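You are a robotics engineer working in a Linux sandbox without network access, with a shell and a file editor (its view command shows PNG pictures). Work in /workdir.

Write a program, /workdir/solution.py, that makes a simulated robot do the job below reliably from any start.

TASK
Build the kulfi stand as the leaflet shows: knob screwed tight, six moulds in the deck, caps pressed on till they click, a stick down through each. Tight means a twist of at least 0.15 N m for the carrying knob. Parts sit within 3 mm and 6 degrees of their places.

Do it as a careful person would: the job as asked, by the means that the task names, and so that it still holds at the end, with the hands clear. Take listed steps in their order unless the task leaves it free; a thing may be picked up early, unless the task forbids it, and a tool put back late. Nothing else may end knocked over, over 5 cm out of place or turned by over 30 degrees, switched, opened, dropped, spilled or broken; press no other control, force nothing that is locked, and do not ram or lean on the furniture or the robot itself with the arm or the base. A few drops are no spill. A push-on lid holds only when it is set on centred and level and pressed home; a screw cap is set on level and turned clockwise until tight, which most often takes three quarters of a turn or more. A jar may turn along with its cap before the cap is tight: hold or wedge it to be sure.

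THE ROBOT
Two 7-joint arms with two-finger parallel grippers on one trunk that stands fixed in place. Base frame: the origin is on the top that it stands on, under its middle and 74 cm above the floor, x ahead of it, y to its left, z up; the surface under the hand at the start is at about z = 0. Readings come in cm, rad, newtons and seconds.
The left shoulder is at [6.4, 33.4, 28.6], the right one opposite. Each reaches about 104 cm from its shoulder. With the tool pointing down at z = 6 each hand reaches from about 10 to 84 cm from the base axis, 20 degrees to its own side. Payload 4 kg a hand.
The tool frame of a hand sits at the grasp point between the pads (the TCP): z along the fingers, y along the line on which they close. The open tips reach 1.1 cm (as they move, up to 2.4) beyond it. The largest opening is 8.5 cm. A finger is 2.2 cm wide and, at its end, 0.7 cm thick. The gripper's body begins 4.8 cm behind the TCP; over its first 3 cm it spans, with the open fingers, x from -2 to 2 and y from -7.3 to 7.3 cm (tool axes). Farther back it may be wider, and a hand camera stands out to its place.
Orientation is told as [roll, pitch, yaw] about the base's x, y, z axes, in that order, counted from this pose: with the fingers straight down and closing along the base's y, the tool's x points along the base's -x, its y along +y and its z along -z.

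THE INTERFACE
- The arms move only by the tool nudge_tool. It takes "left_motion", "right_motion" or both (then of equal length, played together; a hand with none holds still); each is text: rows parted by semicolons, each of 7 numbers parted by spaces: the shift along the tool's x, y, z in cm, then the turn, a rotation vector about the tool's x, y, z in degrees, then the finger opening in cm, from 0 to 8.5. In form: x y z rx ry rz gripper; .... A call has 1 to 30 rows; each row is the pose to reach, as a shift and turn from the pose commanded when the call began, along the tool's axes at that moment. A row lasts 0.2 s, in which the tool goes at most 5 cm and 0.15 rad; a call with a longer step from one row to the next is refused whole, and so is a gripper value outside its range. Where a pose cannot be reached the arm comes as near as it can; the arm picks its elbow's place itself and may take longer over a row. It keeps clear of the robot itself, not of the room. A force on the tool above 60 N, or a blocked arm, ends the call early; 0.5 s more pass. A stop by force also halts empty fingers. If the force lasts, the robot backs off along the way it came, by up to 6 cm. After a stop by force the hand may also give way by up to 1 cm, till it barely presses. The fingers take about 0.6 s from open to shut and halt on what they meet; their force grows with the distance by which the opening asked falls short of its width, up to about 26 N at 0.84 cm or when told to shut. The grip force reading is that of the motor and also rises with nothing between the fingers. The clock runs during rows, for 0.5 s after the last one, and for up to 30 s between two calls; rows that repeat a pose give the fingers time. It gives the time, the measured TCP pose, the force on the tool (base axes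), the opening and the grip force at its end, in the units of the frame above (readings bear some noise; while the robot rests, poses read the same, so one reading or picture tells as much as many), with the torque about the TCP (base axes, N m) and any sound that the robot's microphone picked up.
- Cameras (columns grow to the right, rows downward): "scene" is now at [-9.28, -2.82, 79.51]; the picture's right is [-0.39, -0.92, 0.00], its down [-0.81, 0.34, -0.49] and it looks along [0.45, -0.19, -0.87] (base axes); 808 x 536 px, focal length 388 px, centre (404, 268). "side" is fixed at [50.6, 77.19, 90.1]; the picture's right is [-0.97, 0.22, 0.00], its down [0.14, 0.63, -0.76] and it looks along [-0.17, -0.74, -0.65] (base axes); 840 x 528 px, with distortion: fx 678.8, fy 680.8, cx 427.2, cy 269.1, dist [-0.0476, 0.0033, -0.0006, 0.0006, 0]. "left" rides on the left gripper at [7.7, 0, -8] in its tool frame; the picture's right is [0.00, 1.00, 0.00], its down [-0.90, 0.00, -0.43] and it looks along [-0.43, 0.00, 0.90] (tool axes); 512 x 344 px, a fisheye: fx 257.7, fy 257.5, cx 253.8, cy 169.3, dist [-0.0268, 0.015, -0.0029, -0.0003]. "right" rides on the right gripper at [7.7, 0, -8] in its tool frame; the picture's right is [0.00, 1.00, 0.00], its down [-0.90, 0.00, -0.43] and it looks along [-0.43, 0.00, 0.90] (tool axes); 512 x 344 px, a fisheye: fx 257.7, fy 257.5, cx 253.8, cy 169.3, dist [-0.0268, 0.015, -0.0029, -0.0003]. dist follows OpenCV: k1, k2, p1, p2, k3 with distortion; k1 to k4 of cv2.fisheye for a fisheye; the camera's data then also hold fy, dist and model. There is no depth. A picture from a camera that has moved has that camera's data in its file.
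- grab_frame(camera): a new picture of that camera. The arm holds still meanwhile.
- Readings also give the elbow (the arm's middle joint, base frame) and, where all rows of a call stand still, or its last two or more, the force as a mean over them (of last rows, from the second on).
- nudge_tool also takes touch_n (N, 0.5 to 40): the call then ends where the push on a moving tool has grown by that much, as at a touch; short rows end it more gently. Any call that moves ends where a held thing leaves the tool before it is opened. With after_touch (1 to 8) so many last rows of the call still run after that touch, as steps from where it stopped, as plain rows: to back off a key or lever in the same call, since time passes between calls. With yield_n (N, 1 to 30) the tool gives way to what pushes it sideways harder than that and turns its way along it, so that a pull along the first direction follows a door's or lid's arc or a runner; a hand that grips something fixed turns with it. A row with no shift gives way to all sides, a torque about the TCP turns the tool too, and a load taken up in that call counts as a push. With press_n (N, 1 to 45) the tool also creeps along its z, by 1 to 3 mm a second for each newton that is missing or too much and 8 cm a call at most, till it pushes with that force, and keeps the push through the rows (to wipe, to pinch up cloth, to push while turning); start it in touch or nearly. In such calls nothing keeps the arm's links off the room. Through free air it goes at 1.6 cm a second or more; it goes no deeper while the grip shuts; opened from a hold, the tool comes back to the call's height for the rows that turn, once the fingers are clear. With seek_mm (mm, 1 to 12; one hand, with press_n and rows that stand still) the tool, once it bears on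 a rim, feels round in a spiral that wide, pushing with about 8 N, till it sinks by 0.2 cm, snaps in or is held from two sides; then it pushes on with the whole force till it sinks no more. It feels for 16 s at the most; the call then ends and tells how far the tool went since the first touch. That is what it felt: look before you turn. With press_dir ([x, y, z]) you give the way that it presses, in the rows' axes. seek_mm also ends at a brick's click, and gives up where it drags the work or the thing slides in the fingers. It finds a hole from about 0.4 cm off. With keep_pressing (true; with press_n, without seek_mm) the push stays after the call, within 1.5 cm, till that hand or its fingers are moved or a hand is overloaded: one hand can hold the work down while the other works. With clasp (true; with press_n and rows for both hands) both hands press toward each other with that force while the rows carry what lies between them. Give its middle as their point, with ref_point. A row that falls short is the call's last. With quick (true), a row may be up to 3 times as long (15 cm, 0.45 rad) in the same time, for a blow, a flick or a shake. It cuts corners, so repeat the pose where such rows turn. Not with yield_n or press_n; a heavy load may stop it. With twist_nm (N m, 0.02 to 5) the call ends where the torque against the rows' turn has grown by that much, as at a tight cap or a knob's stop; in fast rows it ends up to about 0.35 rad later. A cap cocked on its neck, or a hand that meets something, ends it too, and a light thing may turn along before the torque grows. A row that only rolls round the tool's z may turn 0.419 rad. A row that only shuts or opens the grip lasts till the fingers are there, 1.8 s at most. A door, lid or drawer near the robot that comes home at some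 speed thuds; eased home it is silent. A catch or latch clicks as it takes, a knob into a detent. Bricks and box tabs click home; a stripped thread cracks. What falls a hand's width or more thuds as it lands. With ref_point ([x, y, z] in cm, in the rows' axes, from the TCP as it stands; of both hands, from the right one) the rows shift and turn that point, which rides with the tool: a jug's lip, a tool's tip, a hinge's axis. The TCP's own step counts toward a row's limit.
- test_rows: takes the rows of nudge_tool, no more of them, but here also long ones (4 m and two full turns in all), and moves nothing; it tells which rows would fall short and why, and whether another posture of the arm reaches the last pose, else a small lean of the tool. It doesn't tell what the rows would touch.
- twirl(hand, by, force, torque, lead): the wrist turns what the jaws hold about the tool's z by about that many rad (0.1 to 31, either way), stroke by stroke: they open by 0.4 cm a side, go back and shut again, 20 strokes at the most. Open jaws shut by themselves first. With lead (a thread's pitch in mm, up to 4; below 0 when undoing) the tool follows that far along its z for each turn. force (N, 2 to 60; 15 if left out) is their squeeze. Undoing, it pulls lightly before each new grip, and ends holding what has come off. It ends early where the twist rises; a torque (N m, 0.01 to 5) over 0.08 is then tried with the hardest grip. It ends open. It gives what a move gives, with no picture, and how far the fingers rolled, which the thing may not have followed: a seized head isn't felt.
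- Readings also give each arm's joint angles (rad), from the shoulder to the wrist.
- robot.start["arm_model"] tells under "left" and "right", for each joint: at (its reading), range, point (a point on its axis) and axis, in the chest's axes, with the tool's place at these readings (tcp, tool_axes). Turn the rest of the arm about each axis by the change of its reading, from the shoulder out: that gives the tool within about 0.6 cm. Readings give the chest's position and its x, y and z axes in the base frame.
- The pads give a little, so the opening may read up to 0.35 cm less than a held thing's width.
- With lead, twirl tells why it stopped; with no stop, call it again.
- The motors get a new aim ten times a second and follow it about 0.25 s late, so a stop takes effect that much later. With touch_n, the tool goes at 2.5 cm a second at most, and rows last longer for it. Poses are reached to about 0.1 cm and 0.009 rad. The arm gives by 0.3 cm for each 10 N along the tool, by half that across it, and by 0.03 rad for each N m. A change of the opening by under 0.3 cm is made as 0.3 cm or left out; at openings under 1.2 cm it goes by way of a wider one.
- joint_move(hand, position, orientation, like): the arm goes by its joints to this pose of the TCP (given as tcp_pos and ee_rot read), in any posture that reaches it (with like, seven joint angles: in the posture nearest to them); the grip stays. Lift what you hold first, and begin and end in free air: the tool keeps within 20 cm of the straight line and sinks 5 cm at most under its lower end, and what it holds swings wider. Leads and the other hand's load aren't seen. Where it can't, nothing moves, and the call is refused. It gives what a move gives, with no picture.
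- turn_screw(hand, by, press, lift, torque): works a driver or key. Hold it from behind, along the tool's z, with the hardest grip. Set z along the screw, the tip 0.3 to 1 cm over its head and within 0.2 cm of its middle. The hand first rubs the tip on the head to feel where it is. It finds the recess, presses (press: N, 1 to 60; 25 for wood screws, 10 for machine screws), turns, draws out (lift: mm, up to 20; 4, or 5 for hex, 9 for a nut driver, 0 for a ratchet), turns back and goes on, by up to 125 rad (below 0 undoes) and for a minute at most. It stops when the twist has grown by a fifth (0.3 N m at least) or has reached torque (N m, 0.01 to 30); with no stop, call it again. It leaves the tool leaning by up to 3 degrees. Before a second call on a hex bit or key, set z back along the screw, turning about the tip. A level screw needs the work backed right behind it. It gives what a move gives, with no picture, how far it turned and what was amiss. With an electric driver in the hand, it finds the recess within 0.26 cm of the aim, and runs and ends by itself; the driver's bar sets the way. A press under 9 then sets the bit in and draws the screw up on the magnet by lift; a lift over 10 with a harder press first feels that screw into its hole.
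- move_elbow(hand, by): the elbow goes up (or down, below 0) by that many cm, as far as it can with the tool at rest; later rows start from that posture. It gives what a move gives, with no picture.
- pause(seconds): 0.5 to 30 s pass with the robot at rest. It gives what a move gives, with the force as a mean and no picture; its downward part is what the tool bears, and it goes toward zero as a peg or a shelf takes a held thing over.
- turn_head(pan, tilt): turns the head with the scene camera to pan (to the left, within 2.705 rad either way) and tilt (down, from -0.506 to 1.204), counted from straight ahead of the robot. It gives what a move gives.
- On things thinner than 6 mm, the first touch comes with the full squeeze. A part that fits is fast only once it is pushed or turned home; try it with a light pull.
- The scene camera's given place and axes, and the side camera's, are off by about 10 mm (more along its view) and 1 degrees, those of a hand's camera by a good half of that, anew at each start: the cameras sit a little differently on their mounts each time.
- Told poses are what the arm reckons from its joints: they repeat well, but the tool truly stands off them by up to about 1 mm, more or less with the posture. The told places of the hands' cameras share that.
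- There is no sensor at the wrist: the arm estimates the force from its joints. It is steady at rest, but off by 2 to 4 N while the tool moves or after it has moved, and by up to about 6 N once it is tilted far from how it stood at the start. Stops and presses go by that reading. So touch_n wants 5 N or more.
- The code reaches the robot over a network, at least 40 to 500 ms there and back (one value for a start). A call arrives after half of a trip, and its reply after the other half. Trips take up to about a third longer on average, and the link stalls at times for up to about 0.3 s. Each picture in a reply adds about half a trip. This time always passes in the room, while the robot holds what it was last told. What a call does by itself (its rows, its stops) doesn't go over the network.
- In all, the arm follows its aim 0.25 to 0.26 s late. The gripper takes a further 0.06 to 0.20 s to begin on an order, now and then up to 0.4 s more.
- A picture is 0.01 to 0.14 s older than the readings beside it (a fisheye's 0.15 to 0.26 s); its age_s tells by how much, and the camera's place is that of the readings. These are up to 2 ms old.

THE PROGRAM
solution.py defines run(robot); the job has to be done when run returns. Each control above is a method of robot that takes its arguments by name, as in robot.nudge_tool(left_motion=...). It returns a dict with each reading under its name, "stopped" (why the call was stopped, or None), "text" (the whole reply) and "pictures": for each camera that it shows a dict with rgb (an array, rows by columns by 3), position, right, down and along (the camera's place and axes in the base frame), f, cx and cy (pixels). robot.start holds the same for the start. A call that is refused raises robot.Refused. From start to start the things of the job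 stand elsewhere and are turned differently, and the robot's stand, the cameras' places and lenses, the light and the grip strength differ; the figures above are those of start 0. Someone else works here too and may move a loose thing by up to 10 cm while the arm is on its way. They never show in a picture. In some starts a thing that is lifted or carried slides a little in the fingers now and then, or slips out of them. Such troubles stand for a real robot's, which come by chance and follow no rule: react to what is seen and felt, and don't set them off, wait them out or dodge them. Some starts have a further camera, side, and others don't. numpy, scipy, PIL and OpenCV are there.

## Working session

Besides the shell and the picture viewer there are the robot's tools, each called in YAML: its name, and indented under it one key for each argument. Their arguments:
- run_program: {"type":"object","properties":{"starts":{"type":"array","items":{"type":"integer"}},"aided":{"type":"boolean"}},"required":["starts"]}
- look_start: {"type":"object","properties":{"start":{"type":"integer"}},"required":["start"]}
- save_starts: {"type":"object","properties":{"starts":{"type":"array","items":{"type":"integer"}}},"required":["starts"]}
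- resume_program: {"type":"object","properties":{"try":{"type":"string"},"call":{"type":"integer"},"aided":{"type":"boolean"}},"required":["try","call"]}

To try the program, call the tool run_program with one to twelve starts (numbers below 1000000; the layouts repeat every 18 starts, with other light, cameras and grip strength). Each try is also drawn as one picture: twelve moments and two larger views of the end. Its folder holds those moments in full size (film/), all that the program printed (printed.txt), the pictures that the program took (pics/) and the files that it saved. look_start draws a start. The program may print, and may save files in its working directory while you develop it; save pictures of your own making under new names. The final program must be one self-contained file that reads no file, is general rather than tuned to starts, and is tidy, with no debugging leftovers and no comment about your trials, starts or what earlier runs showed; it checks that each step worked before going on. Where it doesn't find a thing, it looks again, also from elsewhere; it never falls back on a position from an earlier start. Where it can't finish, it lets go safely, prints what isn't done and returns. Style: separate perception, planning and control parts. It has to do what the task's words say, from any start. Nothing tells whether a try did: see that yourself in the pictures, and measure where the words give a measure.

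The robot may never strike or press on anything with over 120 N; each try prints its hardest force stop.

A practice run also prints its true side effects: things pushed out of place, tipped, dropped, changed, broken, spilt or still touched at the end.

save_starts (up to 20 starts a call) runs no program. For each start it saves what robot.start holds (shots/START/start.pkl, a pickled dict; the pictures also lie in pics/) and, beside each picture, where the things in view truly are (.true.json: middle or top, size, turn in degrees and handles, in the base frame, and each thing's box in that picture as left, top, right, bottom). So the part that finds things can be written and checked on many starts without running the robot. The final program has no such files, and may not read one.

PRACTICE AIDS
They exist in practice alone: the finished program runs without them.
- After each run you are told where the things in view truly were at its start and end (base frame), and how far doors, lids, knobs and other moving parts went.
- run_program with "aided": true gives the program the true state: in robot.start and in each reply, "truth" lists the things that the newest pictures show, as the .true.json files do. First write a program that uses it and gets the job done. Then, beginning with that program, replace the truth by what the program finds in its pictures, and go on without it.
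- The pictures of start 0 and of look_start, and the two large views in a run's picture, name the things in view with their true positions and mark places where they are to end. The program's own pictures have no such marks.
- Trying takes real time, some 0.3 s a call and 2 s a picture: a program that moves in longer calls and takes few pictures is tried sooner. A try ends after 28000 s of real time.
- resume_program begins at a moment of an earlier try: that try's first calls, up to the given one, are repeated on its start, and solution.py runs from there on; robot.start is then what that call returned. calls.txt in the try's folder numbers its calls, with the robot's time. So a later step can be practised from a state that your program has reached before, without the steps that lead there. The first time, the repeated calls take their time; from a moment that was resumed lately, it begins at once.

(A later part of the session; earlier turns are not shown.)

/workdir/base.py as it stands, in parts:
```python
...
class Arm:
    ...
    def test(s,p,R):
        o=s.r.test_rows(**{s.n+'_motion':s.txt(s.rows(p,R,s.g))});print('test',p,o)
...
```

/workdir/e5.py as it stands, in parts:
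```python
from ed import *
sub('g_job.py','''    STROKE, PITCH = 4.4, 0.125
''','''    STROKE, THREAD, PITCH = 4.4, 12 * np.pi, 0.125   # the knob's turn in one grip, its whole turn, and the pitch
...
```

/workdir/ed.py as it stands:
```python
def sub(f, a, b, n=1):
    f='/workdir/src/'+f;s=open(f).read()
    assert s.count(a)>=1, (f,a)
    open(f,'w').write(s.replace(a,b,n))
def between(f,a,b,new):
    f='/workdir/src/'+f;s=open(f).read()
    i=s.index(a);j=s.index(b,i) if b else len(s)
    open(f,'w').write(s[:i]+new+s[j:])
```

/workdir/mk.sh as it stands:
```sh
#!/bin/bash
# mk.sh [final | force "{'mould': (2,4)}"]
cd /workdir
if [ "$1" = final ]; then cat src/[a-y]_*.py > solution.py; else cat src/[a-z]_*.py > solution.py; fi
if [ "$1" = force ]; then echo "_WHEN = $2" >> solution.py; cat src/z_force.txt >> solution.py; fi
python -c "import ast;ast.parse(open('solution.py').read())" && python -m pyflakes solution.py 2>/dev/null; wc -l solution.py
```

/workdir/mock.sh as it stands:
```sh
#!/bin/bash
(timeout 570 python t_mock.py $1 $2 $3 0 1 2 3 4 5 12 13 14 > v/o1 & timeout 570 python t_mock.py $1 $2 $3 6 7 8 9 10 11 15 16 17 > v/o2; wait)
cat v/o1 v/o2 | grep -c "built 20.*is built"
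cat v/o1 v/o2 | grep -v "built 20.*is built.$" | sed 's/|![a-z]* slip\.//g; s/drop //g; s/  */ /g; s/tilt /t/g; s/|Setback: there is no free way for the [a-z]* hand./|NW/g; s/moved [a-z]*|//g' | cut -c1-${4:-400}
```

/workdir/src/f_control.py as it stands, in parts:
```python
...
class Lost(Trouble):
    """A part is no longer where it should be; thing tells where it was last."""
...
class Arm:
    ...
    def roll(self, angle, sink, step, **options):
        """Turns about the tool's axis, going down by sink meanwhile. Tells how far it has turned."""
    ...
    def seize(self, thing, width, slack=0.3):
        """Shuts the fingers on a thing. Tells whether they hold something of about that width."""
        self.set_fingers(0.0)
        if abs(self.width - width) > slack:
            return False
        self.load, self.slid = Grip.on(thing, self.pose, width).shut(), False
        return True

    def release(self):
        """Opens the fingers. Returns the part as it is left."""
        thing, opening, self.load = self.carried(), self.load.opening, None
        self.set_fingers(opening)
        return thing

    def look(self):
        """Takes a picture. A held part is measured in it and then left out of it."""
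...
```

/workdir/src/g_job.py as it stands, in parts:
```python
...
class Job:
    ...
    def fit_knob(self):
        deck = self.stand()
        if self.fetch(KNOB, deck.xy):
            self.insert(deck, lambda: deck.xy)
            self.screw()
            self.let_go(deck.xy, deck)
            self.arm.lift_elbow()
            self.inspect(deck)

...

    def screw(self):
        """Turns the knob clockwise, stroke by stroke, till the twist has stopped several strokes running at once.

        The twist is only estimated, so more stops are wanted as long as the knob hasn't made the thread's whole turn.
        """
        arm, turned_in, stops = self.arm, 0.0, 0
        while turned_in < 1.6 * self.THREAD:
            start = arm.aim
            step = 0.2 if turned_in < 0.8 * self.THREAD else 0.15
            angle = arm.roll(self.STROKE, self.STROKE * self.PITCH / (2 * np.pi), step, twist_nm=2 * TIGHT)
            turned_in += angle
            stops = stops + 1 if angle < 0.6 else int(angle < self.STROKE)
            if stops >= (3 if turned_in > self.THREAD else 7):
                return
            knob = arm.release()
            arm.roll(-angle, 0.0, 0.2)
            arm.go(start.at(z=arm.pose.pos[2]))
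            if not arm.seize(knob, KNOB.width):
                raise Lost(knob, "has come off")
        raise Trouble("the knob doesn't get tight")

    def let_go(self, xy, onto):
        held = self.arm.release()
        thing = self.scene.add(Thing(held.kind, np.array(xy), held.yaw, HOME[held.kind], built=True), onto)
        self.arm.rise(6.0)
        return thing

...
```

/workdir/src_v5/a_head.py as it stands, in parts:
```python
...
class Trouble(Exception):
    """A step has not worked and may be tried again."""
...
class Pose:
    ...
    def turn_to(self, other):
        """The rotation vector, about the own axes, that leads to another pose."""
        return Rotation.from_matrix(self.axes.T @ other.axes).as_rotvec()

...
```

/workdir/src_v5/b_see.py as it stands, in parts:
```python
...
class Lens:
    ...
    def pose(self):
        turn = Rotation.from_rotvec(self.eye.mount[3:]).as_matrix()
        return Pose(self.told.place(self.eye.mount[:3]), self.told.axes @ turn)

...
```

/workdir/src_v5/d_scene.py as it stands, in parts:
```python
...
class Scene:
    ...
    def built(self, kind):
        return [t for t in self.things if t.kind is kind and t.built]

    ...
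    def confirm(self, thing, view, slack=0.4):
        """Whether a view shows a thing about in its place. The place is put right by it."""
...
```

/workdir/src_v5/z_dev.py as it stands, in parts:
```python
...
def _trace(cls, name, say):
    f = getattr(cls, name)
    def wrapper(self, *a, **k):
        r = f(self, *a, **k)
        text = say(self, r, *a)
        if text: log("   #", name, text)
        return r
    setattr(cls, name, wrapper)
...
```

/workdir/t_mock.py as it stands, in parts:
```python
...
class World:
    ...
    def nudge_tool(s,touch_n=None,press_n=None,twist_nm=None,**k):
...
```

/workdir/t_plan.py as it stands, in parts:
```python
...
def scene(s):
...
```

resume_program:
  try: "026_start70"
  call: 154
  aided: true

```text
start 70: the program ran to its end; ended at 652 s after 220 calls; force stops 0; side effects: kulfi knob is still touched; picture: runs/029_start70/film.png
truly, at the start (base frame, cm): kulfi stand base middle [41.2, -14.3, 4.4], turned 95.0 degrees; six-hole deck middle [48.5, 12.2, 1.1], turned -92.0 degrees; kulfi mould middle [31.5, 4.5, 4.3], turned -117.0 degrees; bamboo stick middle [42.6, -35.9, 7.4], turned 100.0 degrees; kulfi mould middle [19.2, -10.8, 4.3], turned -15.0 degrees; bamboo stick middle [43.4, -40.3, 7.4], turned 100.0 degrees; kulfi mould middle [13.7, 3.1, 4.3], turned -69.0 degrees; bamboo stick middle [44.1, -44.8, 7.4], turned 100.0 degrees; kulfi mould middle [13.5, -20.8, 4.3], turned -144.0 degrees; bamboo stick middle [46.6, -35.2, 7.4], turned 100.0 degrees; kulfi mould middle [23.9, 0.7, 4.3], turned -93.0 degrees; bamboo stick middle [47.3, -39.6, 7.4], turned 100.0 degrees; kulfi mould middle [27.6, 18.6, 4.3], turned 167.0 degrees; bamboo stick middle [48.1, -44.1, 7.4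], turned 100.0 degrees; carrying knob middle [21.2, -27.1, 1.4], turned 75.0 degrees; mould cap middle [31.7, -30.3, 1.0], turned 144.0 degrees
truly, at the end (base frame, cm): kulfi stand base middle [41.0, -14.2, 4.4], turned 89.0 degrees; six-hole deck middle [41.0, -14.1, 6.5], turned -122.0 degrees; kulfi mould middle [31.5, 4.5, 4.3], turned -117.0 degrees; bamboo stick middle [42.6, -35.9, 7.4], turned 100.0 degrees; kulfi mould middle [19.2, -10.8, 4.3], turned -15.0 degrees; bamboo stick middle [43.4, -40.3, 7.4], turned 100.0 degrees; kulfi mould middle [13.7, 3.1, 4.3], turned -69.0 degrees; bamboo stick middle [44.1, -44.8, 7.4], turned 100.0 degrees; kulfi mould middle [13.5, -20.8, 4.3], turned -144.0 degrees; bamboo stick middle [46.6, -35.2, 7.4], turned 100.0 degrees; kulfi mould middle [23.9, 0.7, 4.3], turned -93.0 degrees; bamboo stick middle [47.3, -39.6, 7.4], turned 100.0 degrees; kulfi mould middle [27.6, 18.6, 4.3], turned 167.0 degrees; bamboo stick middle [48.1, -44.1, 7.4], turned 100.0 degrees; carrying knob middle [41.0, -14.2, 9.0], turned 165.0 degrees; mould cap middle [31.7, -30.3, 1.0], turned 144.0 degrees
air cw -0.04 | -0.040 sd 0.00 yaw -35.6 [93.0, -169.0]
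air cw 0.02 | 0.015 sd 0.01 yaw -39.5 [93.0, -169.0]
air cw -0.10 | -0.092 sd 0.00 yaw -43.7 [93.0, -169.0]
air ccw -0.21 | -0.210 sd 0.00 yaw -39.9 [93.0, -169.0]
air ccw -0.02 | -0.025 sd 0.00 yaw -35.9 [93.0, -169.0]
air ccw -0.17 | -0.163 sd 0.00 yaw -32.1 [93.0, -169.0]
shut -0.15 | -0.122 sd 0.17 yaw -31.7 [93.0, -169.0]
on -0.18 | -0.135 sd 0.08 yaw -34.2 [93.0, -171.0]
on 0.20 | 0.053 sd 0.04 yaw -36.3 [93.0, -173.0]
on 0.08 | -0.170 sd 0.11 yaw -38.9 [93.0, -175.0]
on 0.10 | 0.100 sd 0.03 yaw -41.3 [93.0, -177.0]
undo -0.13 | -0.055 sd 0.10 yaw -36.8 [93.0, -173.0]
undo -0.10 | -0.040 sd 0.12 yaw -31.9 [92.0, -168.0]
undo 0.01 | -0.168 sd 0.09 yaw -26.8 [92.0, -163.0]
undo 0.06 | 0.023 sd 0.02 yaw -21.6 [92.0, -158.0]
undo -0.17 | -0.145 sd 0.02 yaw -16.9 [92.0, -153.0]
undo -0.02 | -0.045 sd 0.01 yaw -11.8 [92.0, -148.0]
undo -0.03 | -0.080 sd 0.01 yaw 7.9 [93.0, -128.0]
undo 0.00 | -0.037 sd 0.01 yaw 28.2 [93.0, -108.0]
undo -0.11 | -0.090 sd 0.01 yaw 48.4 [93.0, -87.0]
undo -0.21 | -0.212 sd 0.00 yaw 68.5 [93.0, -67.0]
undo -0.07 | -0.092 sd 0.01 yaw 88.3 [93.0, -47.0]
do -0.14 | -0.152 sd 0.00 yaw 73.6 [93.0, -62.0]
do -0.11 | -0.095 sd 0.01 yaw 58.4 [93.0, -77.0]
do -0.04 | -0.042 sd 0.00 yaw 43.3 [93.0, -92.0]
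do -0.15 | -0.150 sd 0.00 yaw 28.5 [93.0, -107.0]
do -0.09 | -0.122 sd 0.01 yaw 23.5 [93.0, -112.0]
do -0.13 | -0.113 sd 0.01 yaw 18.2 [93.0, -117.0]
do -0.13 | -0.120 sd 0.01 yaw 13.3 [93.0, -122.0]
do 0.05 | 0.030 sd 0.00 yaw 8.2 [93.0, -127.0]
do -0.01 | -0.055 sd 0.00 yaw 3.2 [93.0, -133.0]
do -0.08 | -0.088 sd 0.01 yaw -1.5 [93.0, -137.0]
do -0.17 | 0.062 sd 0.01 yaw -6.4 [93.0, -142.0]
do -0.13 | -0.118 sd 0.01 yaw -11.6 [93.0, -147.0]
do -0.07 | -0.062 sd 0.01 yaw -16.6 [93.0, -152.0]
do -0.06 | -0.070 sd 0.00 yaw -21.8 [93.0, -157.0]
do -0.01 | -0.055 sd 0.00 yaw -26.7 [93.0, -162.0]
do 0.07 | 0.020 sd 0.13 yaw -31.3 [93.0, -167.0]
do 0.00 | -0.155 sd 0.10 yaw -36.5 [93.0, -172.0]
do 0.18 | -0.100 sd 0.05 yaw -41.4 [92.0, -177.0]
do 0.18 | 0.013 sd 0.13 yaw -46.0 [92.0, 179.0]
do 0.21 | 0.035 sd 0.06 yaw -51.0 [92.0, 175.0]
do 0.31 | 0.050 sd 0.04 yaw -56.1 [91.0, 170.0]
do 0.24 | -0.075 sd 0.02 yaw -61.1 [90.0, 166.0]
```

```bash
cd /workdir; ls -la solution.py solution_final_026.py.bak; cat > solution.py <<'E'
import numpy as np
def run(robot):
    def rows(a, w, n=2, z=0): return "; ".join([f"0 0 {z} 0 0 {a} {w}"] * n)
    def say(tag, o):
        T = [t["yaw"] for t in o.get("truth", []) if "knob" in t["name"] or "base" in t["name"]]
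        print(tag, "Mz %.2f Fz %.0f" % (o["right_moment"][2], o["right_force"][2]), "yaw %.0f" % np.degrees(o["right_ee_rot"][2]), T,
              [l for l in o["text"].split("\n") if "heard" in l], o["stopped"] or "")
    say("shut", robot.nudge_tool(right_motion=rows(0, 0)))
    say("undo", robot.nudge_tool(right_motion=rows(-20, 0)))
    say("down", robot.nudge_tool(right_motion=rows(0, 0, 3, 0.8)))
    for k in range(36): say("do", robot.nudge_tool(right_motion=rows(4, 0, 1)))
E
```

```text
-rw-r--r-- 1 agent agent    998 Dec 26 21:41 solution.py
-rw-r--r-- 1 agent agent 108670 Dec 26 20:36 solution_final_026.py.bak
```

resume_program:
  try: "026_start70"
  call: 154
  aided: true

```text
start 70: the program ran to its end; ended at 345 s after 39 calls; force stops 0; side effects: kulfi knob is still touched; picture: runs/030_start70/film.png
truly, at the start (base frame, cm): kulfi stand base middle [41.2, -14.3, 4.4], turned 95.0 degrees; six-hole deck middle [48.5, 12.2, 1.1], turned -92.0 degrees; kulfi mould middle [31.5, 4.5, 4.3], turned -117.0 degrees; bamboo stick middle [42.6, -35.9, 7.4], turned 100.0 degrees; kulfi mould middle [19.2, -10.8, 4.3], turned -15.0 degrees; bamboo stick middle [43.4, -40.3, 7.4], turned 100.0 degrees; kulfi mould middle [13.7, 3.1, 4.3], turned -69.0 degrees; bamboo stick middle [44.1, -44.8, 7.4], turned 100.0 degrees; kulfi mould middle [13.5, -20.8, 4.3], turned -144.0 degrees; bamboo stick middle [46.6, -35.2, 7.4], turned 100.0 degrees; kulfi mould middle [23.9, 0.7, 4.3], turned -93.0 degrees; bamboo stick middle [47.3, -39.6, 7.4], turned 100.0 degrees; kulfi mould middle [27.6, 18.6, 4.3], turned 167.0 degrees; bamboo stick middle [48.1, -44.1, 7.4], turned 100.0 degrees; carrying knob middle [21.2, -27.1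, 1.4], turned 75.0 degrees; mould cap middle [31.7, -30.3, 1.0], turned 144.0 degrees
truly, at the end (base frame, cm): kulfi stand base middle [41.0, -14.2, 4.4], turned 94.0 degrees; six-hole deck middle [41.0, -14.1, 6.5], turned -117.0 degrees; kulfi mould middle [31.5, 4.5, 4.3], turned -117.0 degrees; bamboo stick middle [42.6, -35.9, 7.4], turned 100.0 degrees; kulfi mould middle [19.2, -10.8, 4.3], turned -15.0 degrees; bamboo stick middle [43.4, -40.3, 7.4], turned 100.0 degrees; kulfi mould middle [13.7, 3.1, 4.3], turned -69.0 degrees; bamboo stick middle [44.1, -44.8, 7.4], turned 100.0 degrees; kulfi mould middle [13.5, -20.8, 4.3], turned -144.0 degrees; bamboo stick middle [46.6, -35.2, 7.4], turned 100.0 degrees; kulfi mould middle [23.9, 0.7, 4.3], turned -93.0 degrees; bamboo stick middle [47.3, -39.6, 7.4], turned 100.0 degrees; kulfi mould middle [27.6, 18.6, 4.3], turned 167.0 degrees; bamboo stick middle [48.1, -44.1, 7.4], turned 100.0 degrees; carrying knob middle [41.0, -14.2, 9.0], turned 159.0 degrees; mould cap middle [31.7, -30.3, 1.0], turned 144.0 degrees
shut Mz -0.01 Fz 1 yaw -32 [93.0, -169.0] [] 
undo Mz -0.24 Fz 0 yaw -12 [94.0, -149.0] [] 
down Mz -0.24 Fz 19 yaw -12 [94.0, -149.0] [] 
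do Mz -0.01 Fz 19 yaw -16 [94.0, -153.0] [] 
do Mz 0.09 Fz 20 yaw -20 [94.0, -157.0] [] 
do Mz -0.04 Fz 18 yaw -23 [94.0, -161.0] [] 
do Mz 0.08 Fz 20 yaw -27 [94.0, -164.0] [] 
do Mz 0.11 Fz 18 yaw -31 [94.0, -168.0] [] 
do Mz 0.20 Fz 19 yaw -35 [94.0, -172.0] [] 
do Mz 0.14 Fz 21 yaw -39 [94.0, -175.0] [] 
do Mz 0.29 Fz 19 yaw -43 [94.0, -178.0] [] 
do Mz 0.41 Fz 18 yaw -47 [94.0, 179.0] [] 
do Mz 0.41 Fz 19 yaw -51 [94.0, 175.0] [] 
do Mz 0.44 Fz 19 yaw -54 [94.0, 172.0] [] 
do Mz 0.45 Fz 19 yaw -59 [94.0, 169.0] [] 
do Mz 0.60 Fz 17 yaw -62 [94.0, 165.0] [] 
do Mz 0.87 Fz 17 yaw -66 [94.0, 162.0] [] 
do Mz 0.40 Fz 17 yaw -71 [94.0, 162.0] [] 
do Mz 0.25 Fz 16 yaw -75 [94.0, 161.0] [] 
do Mz 0.18 Fz 16 yaw -79 [94.0, 161.0] [] 
do Mz 0.27 Fz 13 yaw -83 [94.0, 161.0] [] 
do Mz 0.22 Fz 13 yaw -87 [94.0, 161.0] [] 
do Mz 0.16 Fz 13 yaw -91 [94.0, 161.0] [] 
do Mz 0.31 Fz 11 yaw -95 [94.0, 161.0] [] 
do Mz 0.62 Fz 10 yaw -98 [94.0, 161.0] [] 
do Mz 0.31 Fz 9 yaw -103 [94.0, 160.0] [] 
do Mz 0.47 Fz 9 yaw -107 [94.0, 160.0] [] 
do Mz 0.30 Fz 9 yaw -111 [94.0, 160.0] [] 
do Mz 0.31 Fz 10 yaw -115 [94.0, 160.0] [] 
do Mz 0.21 Fz 9 yaw -119 [94.0, 160.0] [] 
do Mz 0.19 Fz 6 yaw -123 [94.0, 160.0] [] 
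do Mz 0.48 Fz 7 yaw -126 [94.0, 160.0] [] 
do Mz 0.77 Fz 9 yaw -130 [94.0, 159.0] [] 
do Mz 0.34 Fz 6 yaw -134 [94.0, 159.0] [] 
do Mz 0.31 Fz 6 yaw -139 [94.0, 159.0] [] 
do Mz 0.39 Fz 4 yaw -143 [94.0, 159.0] [] 
do Mz 0.35 Fz 3 yaw -147 [94.0, 159.0] [] 
do Mz 0.28 Fz 6 yaw -151 [94.0, 159.0] [] 
do Mz 0.48 Fz 5 yaw -155 [94.0, 159.0] []
```

```bash
cd /workdir; cp solution_final_026.py.bak solution.py; cat t_turn.py; python t_turn.py 024 2>&1 | cut -c1-220
```

```text
import sys,re,glob
for d in sorted(sum((glob.glob(f'runs/{p}_*') for p in sys.argv[1:]),[])):
    T=0;ev=[]
    try: L=open(d+'/log.txt').read().split('\n')
    except Exception: continue
    for l in L:
        if 'twist_nm' in l:
            m=re.search(r'stopped in row (\d+)',l);step=0.2 if T<30 else 0.147
            a=4.4 if not m else max((int(m[1])-1.3)*step,0.05);T+=a
            if m: ev.append('%.1f'%T)
    print(d[5:].replace('_start',':'),'/'.join(ev),'<<<' if T<37.3 else '',end=' | ')
024:54 18.1/37.9/38.0/38.1  | 024:55 28.7/38.1/38.2/38.3  | 024:56 38.2/38.3/38.4  | 024:57 38.2/38.5/38.6  | 024:58 38.4/38.6/38.9  | 024:59 22.5/33.6/37.9/38.0/38.1  | 024:60 37.9/38.2/38.4  | 024:61 0.5/1.7/38.0/38.1/
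```

```bash
cd /workdir; cp -r src src_v6; cat > /tmp/e.py <<'E'
from ed import *
sub('g_job.py','            self.screw()\n','            self.screw(deck)\n')
between('g_job.py','    def screw(self):','    def let_go(self','''    def screw(self, deck):
        """Turns the knob clockwise, stroke by stroke, till it is tight.

        The twist is only estimated, so its stops are put to the test. Fingers that slip on a tight knob fail
        that test; then several stops running will do, more of them before the thread's whole turn is made.
        """
        arm, turned_in, stops = self.arm, 0.0, 0
        while turned_in < 1.6 * self.THREAD:
            start = arm.aim
            step = 0.2 if turned_in < 0.8 * self.THREAD else 0.15
            angle = arm.roll(self.STROKE, self.STROKE * self.PITCH / (2 * np.pi), step, twist_nm=2 * TIGHT)
            stops = stops + 1 if angle < 0.6 else int(angle < self.STROKE)
            if stops >= 2:
                if self.tighten(deck) or stops >= (3 if turned_in > self.THREAD else 5):
                    return
                angle = start.turn_to(arm.aim)[2]
            turned_in += angle
            knob = arm.release()
            arm.roll(-angle, 0.0, 0.2)
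            arm.go(start.at(z=arm.pose.pos[2]))
            if not arm.seize(knob, KNOB.width):
                raise Lost(knob, "has come off")
        raise Trouble("the knob doesn't get tight")

    def tighten(self, deck):
        """Turns the knob on in short steps. Tells whether the stand turns along, which takes over twice the twist asked."""
        self.scene.confirm(deck, self.arm.look())
        yaw = deck.yaw
        for _ in range(4):
            self.arm.roll(0.13, 0.02, 0.07)
            if self.scene.confirm(deck, self.arm.look()) and yaw - deck.yaw > 0.045:
                return True
        return False

''')
E
PYTHONPATH=. python /tmp/e.py; ./mk.sh; cat >> solution.py <<'E'
_next = Job.next_step
Job.next_step = lambda self: None if self.scene.built(KNOB) else _next(self)
_trace(Job, "tighten", lambda s, r, d: str(r))
E
grep -n "twist_nm\|def grab_frame\|seen_in\|confirm" t_mock.py | head
```

```text
2380 solution.py
26:    def grab_frame(s,camera): return dict(pictures={camera:dict(hand=camera)})
46:    def nudge_tool(s,touch_n=None,press_n=None,twist_nm=None,**k):
62:                    if twist_nm:
69:                    if s.doom is not None and p.pos[2]>q.pos[2]-.01 and not twist_nm:
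92:            if not touch_n and not twist_nm and i%2==0 and not(s.held[h] and s.held[h].kind is STICK and any(u.kind is BLOCK and u.gap_to(p.pos[:2])<0 for u in s.T) and p.pos[2]<19):
```

run_program:
  starts: [70,74,82,87]
  aided: true

```text
start 70: the program ran to its end; ended at 307 s after 148 calls; force stops 0; side effects: none; picture: runs/031_start70/film.png
truly, at the start (base frame, cm): kulfi stand base middle [41.2, -14.3, 4.4], turned 95.0 degrees; six-hole deck middle [48.5, 12.2, 1.1], turned -92.0 degrees; kulfi mould middle [31.5, 4.5, 4.3], turned -117.0 degrees; bamboo stick middle [42.6, -35.9, 7.4], turned 100.0 degrees; kulfi mould middle [19.2, -10.8, 4.3], turned -15.0 degrees; bamboo stick middle [43.4, -40.3, 7.4], turned 100.0 degrees; kulfi mould middle [13.7, 3.1, 4.3], turned -69.0 degrees; bamboo stick middle [44.1, -44.8, 7.4], turned 100.0 degrees; kulfi mould middle [13.5, -20.8, 4.3], turned -144.0 degrees; bamboo stick middle [46.6, -35.2, 7.4], turned 100.0 degrees; kulfi mould middle [23.9, 0.7, 4.3], turned -93.0 degrees; bamboo stick middle [47.3, -39.6, 7.4], turned 100.0 degrees; kulfi mould middle [27.6, 18.6, 4.3], turned 167.0 degrees; bamboo stick middle [48.1, -44.1, 7.4], turned 100.0 degrees; carrying knob middle [21.2, -27.1, 1.4], turned 75.0 degrees; mould cap middle [31.7, -30.3, 1.0], turned 144.0 degrees
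truly, at the end (base frame, cm): kulfi stand base middle [41.2, -14.3, 4.4], turned 91.0 degrees; six-hole deck middle [41.2, -14.2, 6.5], turned -116.0 degrees; kulfi mould middle [31.5, 4.5, 4.3], turned -117.0 degrees; bamboo stick middle [42.6, -35.9, 7.4], turned 100.0 degrees; kulfi mould middle [19.2, -10.8, 4.3], turned -15.0 degrees; bamboo stick middle [43.4, -40.3, 7.4], turned 100.0 degrees; kulfi mould middle [13.7, 3.1, 4.3], turned -69.0 degrees; bamboo stick middle [44.1, -44.8, 7.4], turned 100.0 degrees; kulfi mould middle [13.5, -20.8, 4.3], turned -144.0 degrees; bamboo stick middle [46.6, -35.2, 7.4], turned 100.0 degrees; kulfi mould middle [23.9, 0.7, 4.3], turned -93.0 degrees; bamboo stick middle [47.3, -39.6, 7.4], turned 100.0 degrees; kulfi mould middle [27.6, 18.6, 4.3], turned 167.0 degrees; bamboo stick middle [48.1, -44.1, 7.4], turned 100.0 degrees; carrying knob middle [41.2, -14.3, 9.0], turned 155.0 degrees; mould cap middle [31.7, -30.3, 1.0], turned 144.0 degrees
The kulfi stand is built.

start 74: the program ran to its end; ended at 364 s after 157 calls; force stops 0; side effects: none; picture: runs/031_start74/film.png
truly, at the start (base frame, cm): kulfi stand base middle [42.0, 0.9, 4.4], turned -1.0 degrees; six-hole deck middle [41.6, 33.4, 1.1], turned 94.0 degrees; kulfi mould middle [13.8, 8.1, 4.3], turned 149.0 degrees; bamboo stick middle [42.4, -17.7, 7.4], turned 92.0 degrees; kulfi mould middle [10.1, 22.1, 4.3], turned 158.0 degrees; bamboo stick middle [42.6, -22.2, 7.4], turned 92.0 degrees; kulfi mould middle [24.0, 38.3, 4.3], turned -9.0 degrees; bamboo stick middle [42.8, -26.7, 7.4], turned 92.0 degrees; kulfi mould middle [36.3, 18.6, 4.3], turned 132.0 degrees; bamboo stick middle [46.4, -17.5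, 7.4], turned 92.0 degrees; kulfi mould middle [27.1, 7.6, 4.3], turned -106.0 degrees; bamboo stick middle [46.6, -22.0, 7.4], turned 92.0 degrees; kulfi mould middle [25.5, 14.7, 4.3], turned 85.0 degrees; bamboo stick middle [46.8, -26.5, 7.4], turned 92.0 degrees; carrying knob middle [31.1, -12.4, 1.4], turned 66.0 degrees; mould cap middle [25.7, -29.0, 1.0], turned 113.0 degrees
truly, at the end (base frame, cm): kulfi stand base middle [42.1, 1.0, 4.4], turned -6.0 degrees; six-hole deck middle [42.1, 1.0, 6.5], turned 50.0 degrees; kulfi mould middle [13.8, 8.1, 4.3], turned 149.0 degrees; bamboo stick middle [42.4, -17.7, 7.4], turned 92.0 degrees; kulfi mould middle [10.1, 22.1, 4.3], turned 158.0 degrees; bamboo stick middle [42.6, -22.2, 7.4], turned 92.0 degrees; kulfi mould middle [24.0, 38.3, 4.3], turned -9.0 degrees; bamboo stick middle [42.8, -26.7, 7.4], turned 92.0 degrees; kulfi mould middle [36.3, 18.6, 4.3], turned 132.0 degrees; bamboo stick middle [46.4, -17.5, 7.4], turned 92.0 degrees; kulfi mould middle [27.1, 7.6, 4.3], turned -106.0 degrees; bamboo stick middle [46.6, -22.0, 7.4], turned 92.0 degrees; kulfi mould middle [25.5, 14.7, 4.3], turned 85.0 degrees; bamboo stick middle [46.8, -26.5, 7.4], turned 92.0 degrees; carrying knob middle [42.1, 1.0, 9.0], turned -171.0 degrees; mould cap middle [25.7, -29.0, 1.0], turned 113.0 degrees
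The kulfi stand is built.

start 82: the program ran to its end; ended at 279 s after 137 calls; force stops 0; side effects: none; picture: runs/031_start82/film.png
truly, at the start (base frame, cm): kulfi stand base middle [39.7, -54.1, 4.4], turned -170.0 degrees; six-hole deck middle [48.4, -17.3, 1.1], turned -97.0 degrees; kulfi mould middle [13.7, -20.9, 4.3], turned 14.0 degrees; bamboo stick middle [42.8, -70.5, 7.4], turned 90.0 degrees; kulfi mould middle [34.9, -33.0, 4.3], turned -53.0 degrees; bamboo stick middle [42.8, -75.0, 7.4], turned 90.0 degrees; kulfi mould middle [28.4, -13.4, 4.3], turned -6.0 degrees; bamboo stick middle [42.8, -79.5, 7.4], turned 90.0 degrees; kulfi mould middle [23.8, -28.7, 4.3], turned 108.0 degrees; bamboo stick middle [46.8, -70.5, 7.4], turned 90.0 degrees; kulfi mould middle [16.8, -7.5, 4.3], turned -136.0 degrees; bamboo stick middle [46.8, -75.0, 7.4], turned 90.0 degrees; kulfi mould middle [23.8, -42.8, 4.3], turned 114.0 degrees; bamboo stick middle [46.8, -79.5, 7.4], turned 90.0 degrees; carrying knob middle [46.9, -35.8, 1.4], turned -15.0 degrees; mould cap middle [26.4, -75.7, 1.0], turned 133.0 degrees
truly, at the end (base frame, cm): kulfi stand base middle [39.7, -54.0, 4.4], turned -172.0 degrees; six-hole deck middle [39.7, -54.1, 6.5], turned -152.0 degrees; kulfi mould middle [13.7, -20.9, 4.3], turned 14.0 degrees; bamboo stick middle [42.8, -70.5, 7.4], turned 90.0 degrees; kulfi mould middle [34.9, -33.0, 4.3], turned -53.0 degrees; bamboo stick middle [42.8, -75.0, 7.4], turned 90.0 degrees; kulfi mould middle [28.4, -13.4, 4.3], turned -6.0 degrees; bamboo stick middle [42.8, -79.5, 7.4], turned 90.0 degrees; kulfi mould middle [23.8, -28.7, 4.3], turned 108.0 degrees; bamboo stick middle [46.8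, -70.5, 7.4], turned 90.0 degrees; kulfi mould middle [16.8, -7.5, 4.3], turned -136.0 degrees; bamboo stick middle [46.8, -75.0, 7.4], turned 90.0 degrees; kulfi mould middle [23.8, -42.8, 4.3], turned 114.0 degrees; bamboo stick middle [46.8, -79.5, 7.4], turned 90.0 degrees; carrying knob middle [39.7, -54.0, 9.0], turned 89.0 degrees; mould cap middle [26.4, -75.7, 1.0], turned 133.0 degrees
The kulfi stand is built.

start 87: the program ran to its end; ended at 339 s after 165 calls; force stops 0; side effects: none; picture: runs/031_start87/film.png
truly, at the start (base frame, cm): kulfi stand base middle [37.8, -18.0, 4.4], turned -90.0 degrees; six-hole deck middle [46.8, 11.5, 1.1], turned -90.0 degrees; kulfi mould middle [21.3, -14.2, 4.3], turned -147.0 degrees; bamboo stick middle [40.9, -40.5, 7.4], turned 80.0 degrees; kulfi mould middle [20.0, -3.5, 4.3], turned -162.0 degrees; bamboo stick middle [40.1, -44.9, 7.4], turned 80.0 degrees; kulfi mould middle [9.6, 7.2, 4.3], turned -125.0 degrees; bamboo stick middle [39.3, -49.3, 7.4], turned 80.0 degrees; kulfi mould middle [30.6, 5.3, 4.3], turned -152.0 degrees; bamboo stick middle [44.8, -41.2, 7.4], turned 80.0 degrees; kulfi mould middle [32.7, 18.0, 4.3], turned -54.0 degrees; bamboo stick middle [44.0, -45.6, 7.4], turned 80.0 degrees; kulfi mould middle [11.6, 16.5, 4.3], turned -19.0 degrees; bamboo stick middle [43.3, -50.0, 7.4], turned 80.0 degrees; carrying knob middle [55.3, -46.3, 1.4], turned 162.0 degrees; mould cap middle [16.5, -34.8, 1.0], turned -80.0 degrees
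truly, at the end (base frame, cm): kulfi stand base middle [37.8, -17.8, 4.4], turned -91.0 degrees; six-hole deck middle [37.8, -17.8, 6.5], turned -114.0 degrees; kulfi mould middle [21.3, -14.2, 4.3], turned -147.0 degrees; bamboo stick middle [40.9, -40.5, 7.4], turned 80.0 degrees; kulfi mould middle [20.0, -3.5, 4.3], turned -162.0 degrees; bamboo stick middle [40.1, -44.9, 7.4], turned 80.0 degrees; kulfi mould middle [9.6, 7.2, 4.3], turned -125.0 degrees; bamboo stick middle [39.3, -49.3, 7.4], turned 80.0 degrees; kulfi mould middle [30.6, 5.3, 4.3], turned -152.0 degrees; bamboo stick middle [44.8, -41.2, 7.4], turned 80.0 degrees; kulfi mould middle [32.7, 18.0, 4.3], turned -54.0 degrees; bamboo stick middle [44.0, -45.6, 7.4], turned 80.0 degrees; kulfi mould middle [11.6, 16.5, 4.3], turned -19.0 degrees; bamboo stick middle [43.3, -50.0, 7.4], turned 80.0 degrees; carrying knob middle [37.8, -17.8, 9.0], turned -71.0 degrees; mould cap middle [16.5, -34.8, 1.0], turned -80.0 degrees
The kulfi stand is built.
```

```bash
cd /workdir; cp solution_final_026.py.bak solution.py; for s in 70 74 82 87; do echo "== $s"; awk '/tighten/{f=1} f' runs/031_start$s/log.txt | grep -v "PIC\|look foot\|seen_in knob\|# roll\|withdraw" | sed 's/work>fit_knob>//; s/q3.* e[0-9]*//; s/seen_in deck at//; s/ T .*\(\(base\|-deck\| deck\)[^;]*\);.*\( knob[^;]*\).*/ \1 \3/' | cut -c1-170 | head -22; done
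```

```text
== 70
   #  [41.24, -14.17] z5.40: [41.23, -14.19] yaw 0.668 g -0.06 sup 0.91 seen 0.59
138 292s screw>tighten>roll>order r [41.17, -14.27, 10.64] F [-2.0, -1.0, 0.0] Mz 0.47 w 2.88      deck [41.2, -14.2] z5.4 y-113.0 t0  knob [41.2, -14.2] z7.6 y161.0 t0
   #  [41.23, -14.19] z5.40: [41.22, -14.16] yaw 0.647 g -0.07 sup 0.90 seen 0.60
140 293s screw>tighten>roll>order r [41.18, -14.29, 10.63] F [0.0, 0.0, -0.0] Mz 0.02 w 2.93      deck [41.2, -14.2] z5.4 y-115.0 t0  knob [41.2, -14.3] z7.6 y155.0 t0
   #  [41.22, -14.16] z5.40: [41.23, -14.23] yaw 0.600 g -0.06 sup 0.90 seen 0.60
   # tighten True
142 295s let_go>release>set_fingers>order r [41.18, -14.31, 10.63] F [-2.0, 0.0, 0.0] Mz 0.00 w 4.85      deck [41.2, -14.2] z5.4 y-116.0 t0  knob [41.2, -14.3] z7.6 y155
143 296s let_go>rise>order r [41.18, -14.27, 16.6] F [-1.0, 0.0, -2.0] Mz -0.07 w 4.85      deck [41.2, -14.2] z5.4 y-116.0 t0  knob [41.2, -14.3] z7.6 y155.0 t0
144 298s lift_elbow>order r [41.17, -14.27, 16.55] F [-1.0, 0.0, 0.0] Mz 0.06 w 4.85  {'by': 2.028361367199082}    deck [41.2, -14.2] z5.4 y-116.0 t0  knob [41.2, -14.3] 
145 301s inspect>measure>views_from>follow>order r [41.27, -14.25, 19.07] F [-0.0, -0.0, 0.0] Mz -0.02 w 4.85      deck [41.2, -14.2] z5.4 y-116.0 t0  knob [41.2, -14.3] 
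   #  [41.23, -14.23] z5.40: [41.23, -14.28] yaw 0.599 g -0.06 sup 0.92 seen 0.94
!! The kulfi stand is built.
== 74
   #  [42.0, 0.78] z5.40: [42.01, 0.89] yaw -0.607 g -0.01 sup 0.65 seen 0.74
131 328s screw>tighten>roll>order l [41.98, 0.81, 10.61] F [-1.0, 2.0, -1.0] Mz 0.43 w 2.92      deck [42.0, 0.9] z5.4 y55.0 t0  knob [42.0, 1.0] z7.6 y-158.0 t0
   #  [42.01, 0.89] z5.40: [42.01, 0.9] yaw -0.613 g -0.02 sup 0.68 seen 0.73
133 330s screw>tighten>roll>order l [41.99, 0.82, 10.61] F [0.0, 1.0, -0.0] Mz 0.59 w 2.92      deck [42.0, 0.9] z5.4 y54.0 t0  knob [42.0, 1.0] z7.6 y-165.0 t0
   #  [42.01, 0.9] z5.40: [42.05, 0.89] yaw -0.636 g -0.01 sup 0.64 seen 0.71
135 332s screw>tighten>roll>order l [41.95, 0.81, 10.59] F [-3.0, 1.0, 0.0] Mz 0.41 w 2.96      deck [42.0, 0.9] z5.4 y52.0 t0  knob [42.0, 1.0] z7.6 y-168.0 t0
   #  [42.05, 0.89] z5.40: [42.02, 0.85] yaw -0.638 g 0.05 sup 0.66 seen 0.70
137 334s screw>tighten>roll>order l [41.87, 0.76, 10.59] F [-3.0, 1.0, -0.0] Mz 0.37 w 3.0      deck [42.0, 0.9] z5.4 y52.0 t0  knob [42.0, 1.0] z7.6 y-168.0 t0
   #  [42.02, 0.85] z5.40: [41.98, 0.84] yaw -0.637 g 0.05 sup 0.65 seen 0.73
   # tighten False
139 337s screw>release>set_fingers>order l [42.04, 0.79, 10.47] F [-1.0, 0.0, -0.0] Mz -0.03 w 4.8      deck [42.0, 0.9] z5.4 y52.0 t0  knob [42.0, 1.0] z7.6 y-168.0 t0
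140 338s screw>roll>order l [42.0, 0.8, 10.52] F [-1.0, 1.0, -0.0] Mz 0.05 w 4.8      deck [42.0, 0.9] z5.4 y52.0 t0  knob [42.0, 1.0] z7.6 y-168.0 t0
141 340s screw>go>follow>order l [42.11, 0.8, 10.57] F [-0.0, 1.0, -1.0] Mz 0.05 w 4.8      deck [42.0, 0.9] z5.4 y52.0 t0  knob [42.0, 1.0] z7.6 y-168.0 t0
142 342s screw>seize>set_fingers>order l [42.1, 0.88, 10.59] F [-2.0, 1.0, 0.0] Mz 0.16 w 2.92      deck [42.0, 0.9] z5.4 y52.0 t0  knob [42.0, 1.0] z7.6 y-168.0 t0
143 343s screw>roll>order l [42.1, 0.97, 10.56] F [-1.0, 3.0, -0.0] Mz 0.12 w 2.96  {'twist_nm': 0.3} STOP stopped in row 2 (left hand): the torque grew by the amount ask
   #  [41.98, 0.84] z5.40: [42.05, 0.83] yaw -0.635 g 0.06 sup 0.64 seen 0.72
145 345s screw>tighten>roll>order l [42.08, 0.89, 10.53] F [-0.0, 0.0, -1.0] Mz 0.56 w 3.0      deck [42.0, 0.9] z5.4 y52.0 t0  knob [42.0, 1.0] z7.6 y-169.0 t0
   #  [42.05, 0.83] z5.40: [42.05, 0.92] yaw -0.665 g -0.02 sup 0.66 seen 0.73
147 347s screw>tighten>roll>order l [42.06, 0.88, 10.53] F [-0.0, 1.0, -0.0] Mz 0.41 w 2.96      deck [42.0, 0.9] z5.4 y52.0 t0  knob [42.0, 1.0] z7.6 y-169.0 t0
   #  [42.05, 0.92] z5.40: [42.04, 0.92] yaw -0.667 g -0.01 sup 0.72 seen 0.74
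149 349s screw>tighten>roll>order l [42.03, 0.84, 10.53] F [-2.0, -1.0, 1.0] Mz 0.18 w 2.92      deck [42.0, 0.9] z5.4 y52.0 t0  knob [42.0, 1.0] z7.6 y-169.0 t0
   #  [42.04, 0.92] z5.40: [42.04, 0.91] yaw -0.668 g -0.02 sup 0.69 seen 0.71
== 82
   #  [39.57, -54.06] z5.40: [39.55, -54.1] yaw 0.018 g -0.05 sup 0.85 seen 0.69
129 268s screw>tighten>roll>order r [39.65, -54.09, 10.57] F [0.0, -2.0, 0.0] Mz 0.71 w 2.91      deck [39.6, -54.1] z5.4 y-150.0 t0  knob [39.7, -54.1] z7.6 y96.0 t0
   #  [39.55, -54.1] z5.40: [39.54, -54.06] yaw 0.002 g -0.05 sup 0.85 seen 0.70
131 269s screw>tighten>roll>order r [39.67, -54.04, 10.56] F [-0.0, -0.0, 2.0] Mz 0.83 w 2.91      deck [39.7, -54.1] z5.4 y-152.0 t0  knob [39.7, -54.0] z7.6 y89.0 t0
   #  [39.54, -54.06] z5.40: [39.58, -54.03] yaw -0.032 g -0.05 sup 0.85 seen 0.69
   # tighten True
133 271s let_go>release>set_fingers>order r [39.67, -54.02, 10.53] F [1.0, -0.0, 2.0] Mz 0.18 w 4.83      deck [39.7, -54.1] z5.4 y-152.0 t0  knob [39.7, -54.0] z7.6 y89.
134 272s let_go>rise>order r [39.65, -54.1, 16.58] F [-1.0, -0.0, 2.0] Mz 0.01 w 4.83      deck [39.7, -54.1] z5.4 y-152.0 t0  knob [39.7, -54.0] z7.6 y89.0 t0
135 274s inspect>measure>views_from>follow>order r [39.6, -53.99, 18.93] F [-2.0, -1.0, 1.0] Mz 0.00 w 4.83      deck [39.7, -54.1] z5.4 y-152.0 t0  knob [39.7, -54.0] z7
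   #  [39.58, -54.03] z5.40: [39.53, -54.0] yaw -0.031 g -0.04 sup 0.79 seen 0.95
!! The kulfi stand is built.
== 87
   #  [37.89, -17.93] z5.40: [37.88, -17.95] yaw -0.377 g -0.07 sup 0.84 seen 0.69
138 307s screw>tighten>roll>order r [37.82, -18.0, 10.65] F [-2.0, 2.0, 1.0] Mz 0.50 w 2.92      deck [37.8, -17.9] z5.4 y-111.0 t0  knob [37.8, -18.0] z7.6 y-68.0 t0
   #  [37.88, -17.95] z5.40: [37.85, -17.94] yaw -0.379 g -0.08 sup 0.82 seen 0.69
140 308s screw>tighten>roll>order r [37.9, -18.18, 10.66] F [-2.0, -1.0, -0.0] Mz 0.20 w 2.99      deck [37.8, -17.9] z5.4 y-112.0 t0  knob [37.8, -18.0] z7.6 y-68.0 t0
   #  [37.85, -17.94] z5.40: [37.83, -17.93] yaw -0.380 g -0.08 sup 0.80 seen 0.72
142 310s screw>tighten>roll>order r [37.85, -18.1, 10.66] F [-4.0, 1.0, -0.0] Mz 0.06 w 2.99      deck [37.8, -17.9] z5.4 y-112.0 t0  knob [37.8, -18.0] z7.6 y-68.0 t0
   #  [37.83, -17.93] z5.40: [37.84, -17.94] yaw -0.379 g -0.07 sup 0.81 seen 0.72
144 312s screw>tighten>roll>order r [37.84, -18.15, 10.65] F [-6.0, 1.0, 4.0] Mz 0.01 w 2.92      deck [37.8, -17.9] z5.4 y-112.0 t0  knob [37.8, -18.0] z7.6 y-68.0 t0
   #  [37.84, -17.94] z5.40: [37.82, -17.95] yaw -0.377 g -0.07 sup 0.82 seen 0.72
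   # tighten False
146 314s screw>release>set_fingers>order r [37.83, -18.15, 10.63] F [-1.0, 2.0, -0.0] Mz -0.21 w 4.85      deck [37.8, -17.9] z5.4 y-112.0 t0  knob [37.8, -18.0] z7.6 y-6
147 316s screw>roll>order r [37.85, -18.14, 10.55] F [-0.0, 1.0, -1.0] Mz -0.15 w 4.85      deck [37.8, -17.9] z5.4 y-112.0 t0  knob [37.8, -18.0] z7.6 y-68.0 t0
148 317s screw>go>follow>order r [38.0, -18.01, 10.59] F [-1.0, 2.0, 0.0] Mz -0.03 w 4.85      deck [37.8, -17.9] z5.4 y-112.0 t0  knob [37.8, -18.0] z7.6 y-68.0 t0
149 319s screw>seize>set_fingers>order r [37.95, -18.1, 10.6] F [-3.0, 0.0, 0.0] Mz 0.15 w 2.96      deck [37.8, -18.0] z5.4 y-112.0 t0  knob [37.8, -18.0] z7.6 y-68.0 t0
150 320s screw>roll>order r [37.91, -18.08, 10.59] F [-3.0, 2.0, 2.0] Mz -0.31 w 2.96  {'twist_nm': 0.3} STOP stopped in row 2 (right hand): the torque grew by the amount
   #  [37.82, -17.95] z5.40: [37.83, -17.94] yaw -0.376 g -0.07 sup 0.86 seen 0.70
152 322s screw>tighten>roll>order r [38.02, -18.19, 10.58] F [-0.0, 0.0, 0.0] Mz 0.29 w 2.99      deck [37.8, -18.0] z5.4 y-112.0 t0  knob [37.8, -18.0] z7.6 y-69.0 t0
   #  [37.83, -17.94] z5.40: [37.83, -17.94] yaw -0.380 g -0.07 sup 0.82 seen 0.72
154 323s screw>tighten>roll>order r [37.95, -18.15, 10.58] F [-1.0, 1.0, -0.0] Mz 0.03 w 2.96      deck [37.8, -18.0] z5.4 y-112.0 t0  knob [37.8, -18.0] z7.6 y-69.0 t0
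   #  [37.83, -17.94] z5.40: [37.81, -17.99] yaw -0.380 g -0.07 sup 0.83 seen 0.70
156 325s screw>tighten>roll>order r [37.95, -18.19, 10.57] F [-1.0, -4.0, 2.0] Mz 0.14 w 2.92      deck [37.8, -18.0] z5.4 y-112.0 t0  knob [37.8, -18.0] z7.6 y-69.0 t0
   #  [37.81, -17.99] z5.40: [37.85, -17.96] yaw -0.378 g -0.08 sup 0.84 seen 0.69
```

```bash
cd /workdir; ./mk.sh; ./mock.sh 0.03 0.03 6 300; ./mk.sh final; cp solution.py solution_final_032.py.bak; grep -c "Spy\|_trace" solution.py
```

```text
2380 solution.py
16
1 built 19 calls 415 16s stick [ 38.8 -32.5 0.3] t1.6|Stopped: no hand can get at a stick. Not fitted: 1 x stick. HIT15 [ 36. -38. 2.] -0.2 None fetch>push HIT15 [ 36. -38. 2.] -0.2 None fetch>push HIT15 [ 36. -38. 2.] -0.2 None fetch>push HIT14 [ 35. -39. 2.] -0.2 None fetch>push
5 built 19 calls 422 13s stick [ 42.1 -53.2 0.3] t1.6|!stick couldn't be gripped.|Stopped: no hand can get at a stick. Not fitted: 1 x stick.
2292 solution.py
0
```

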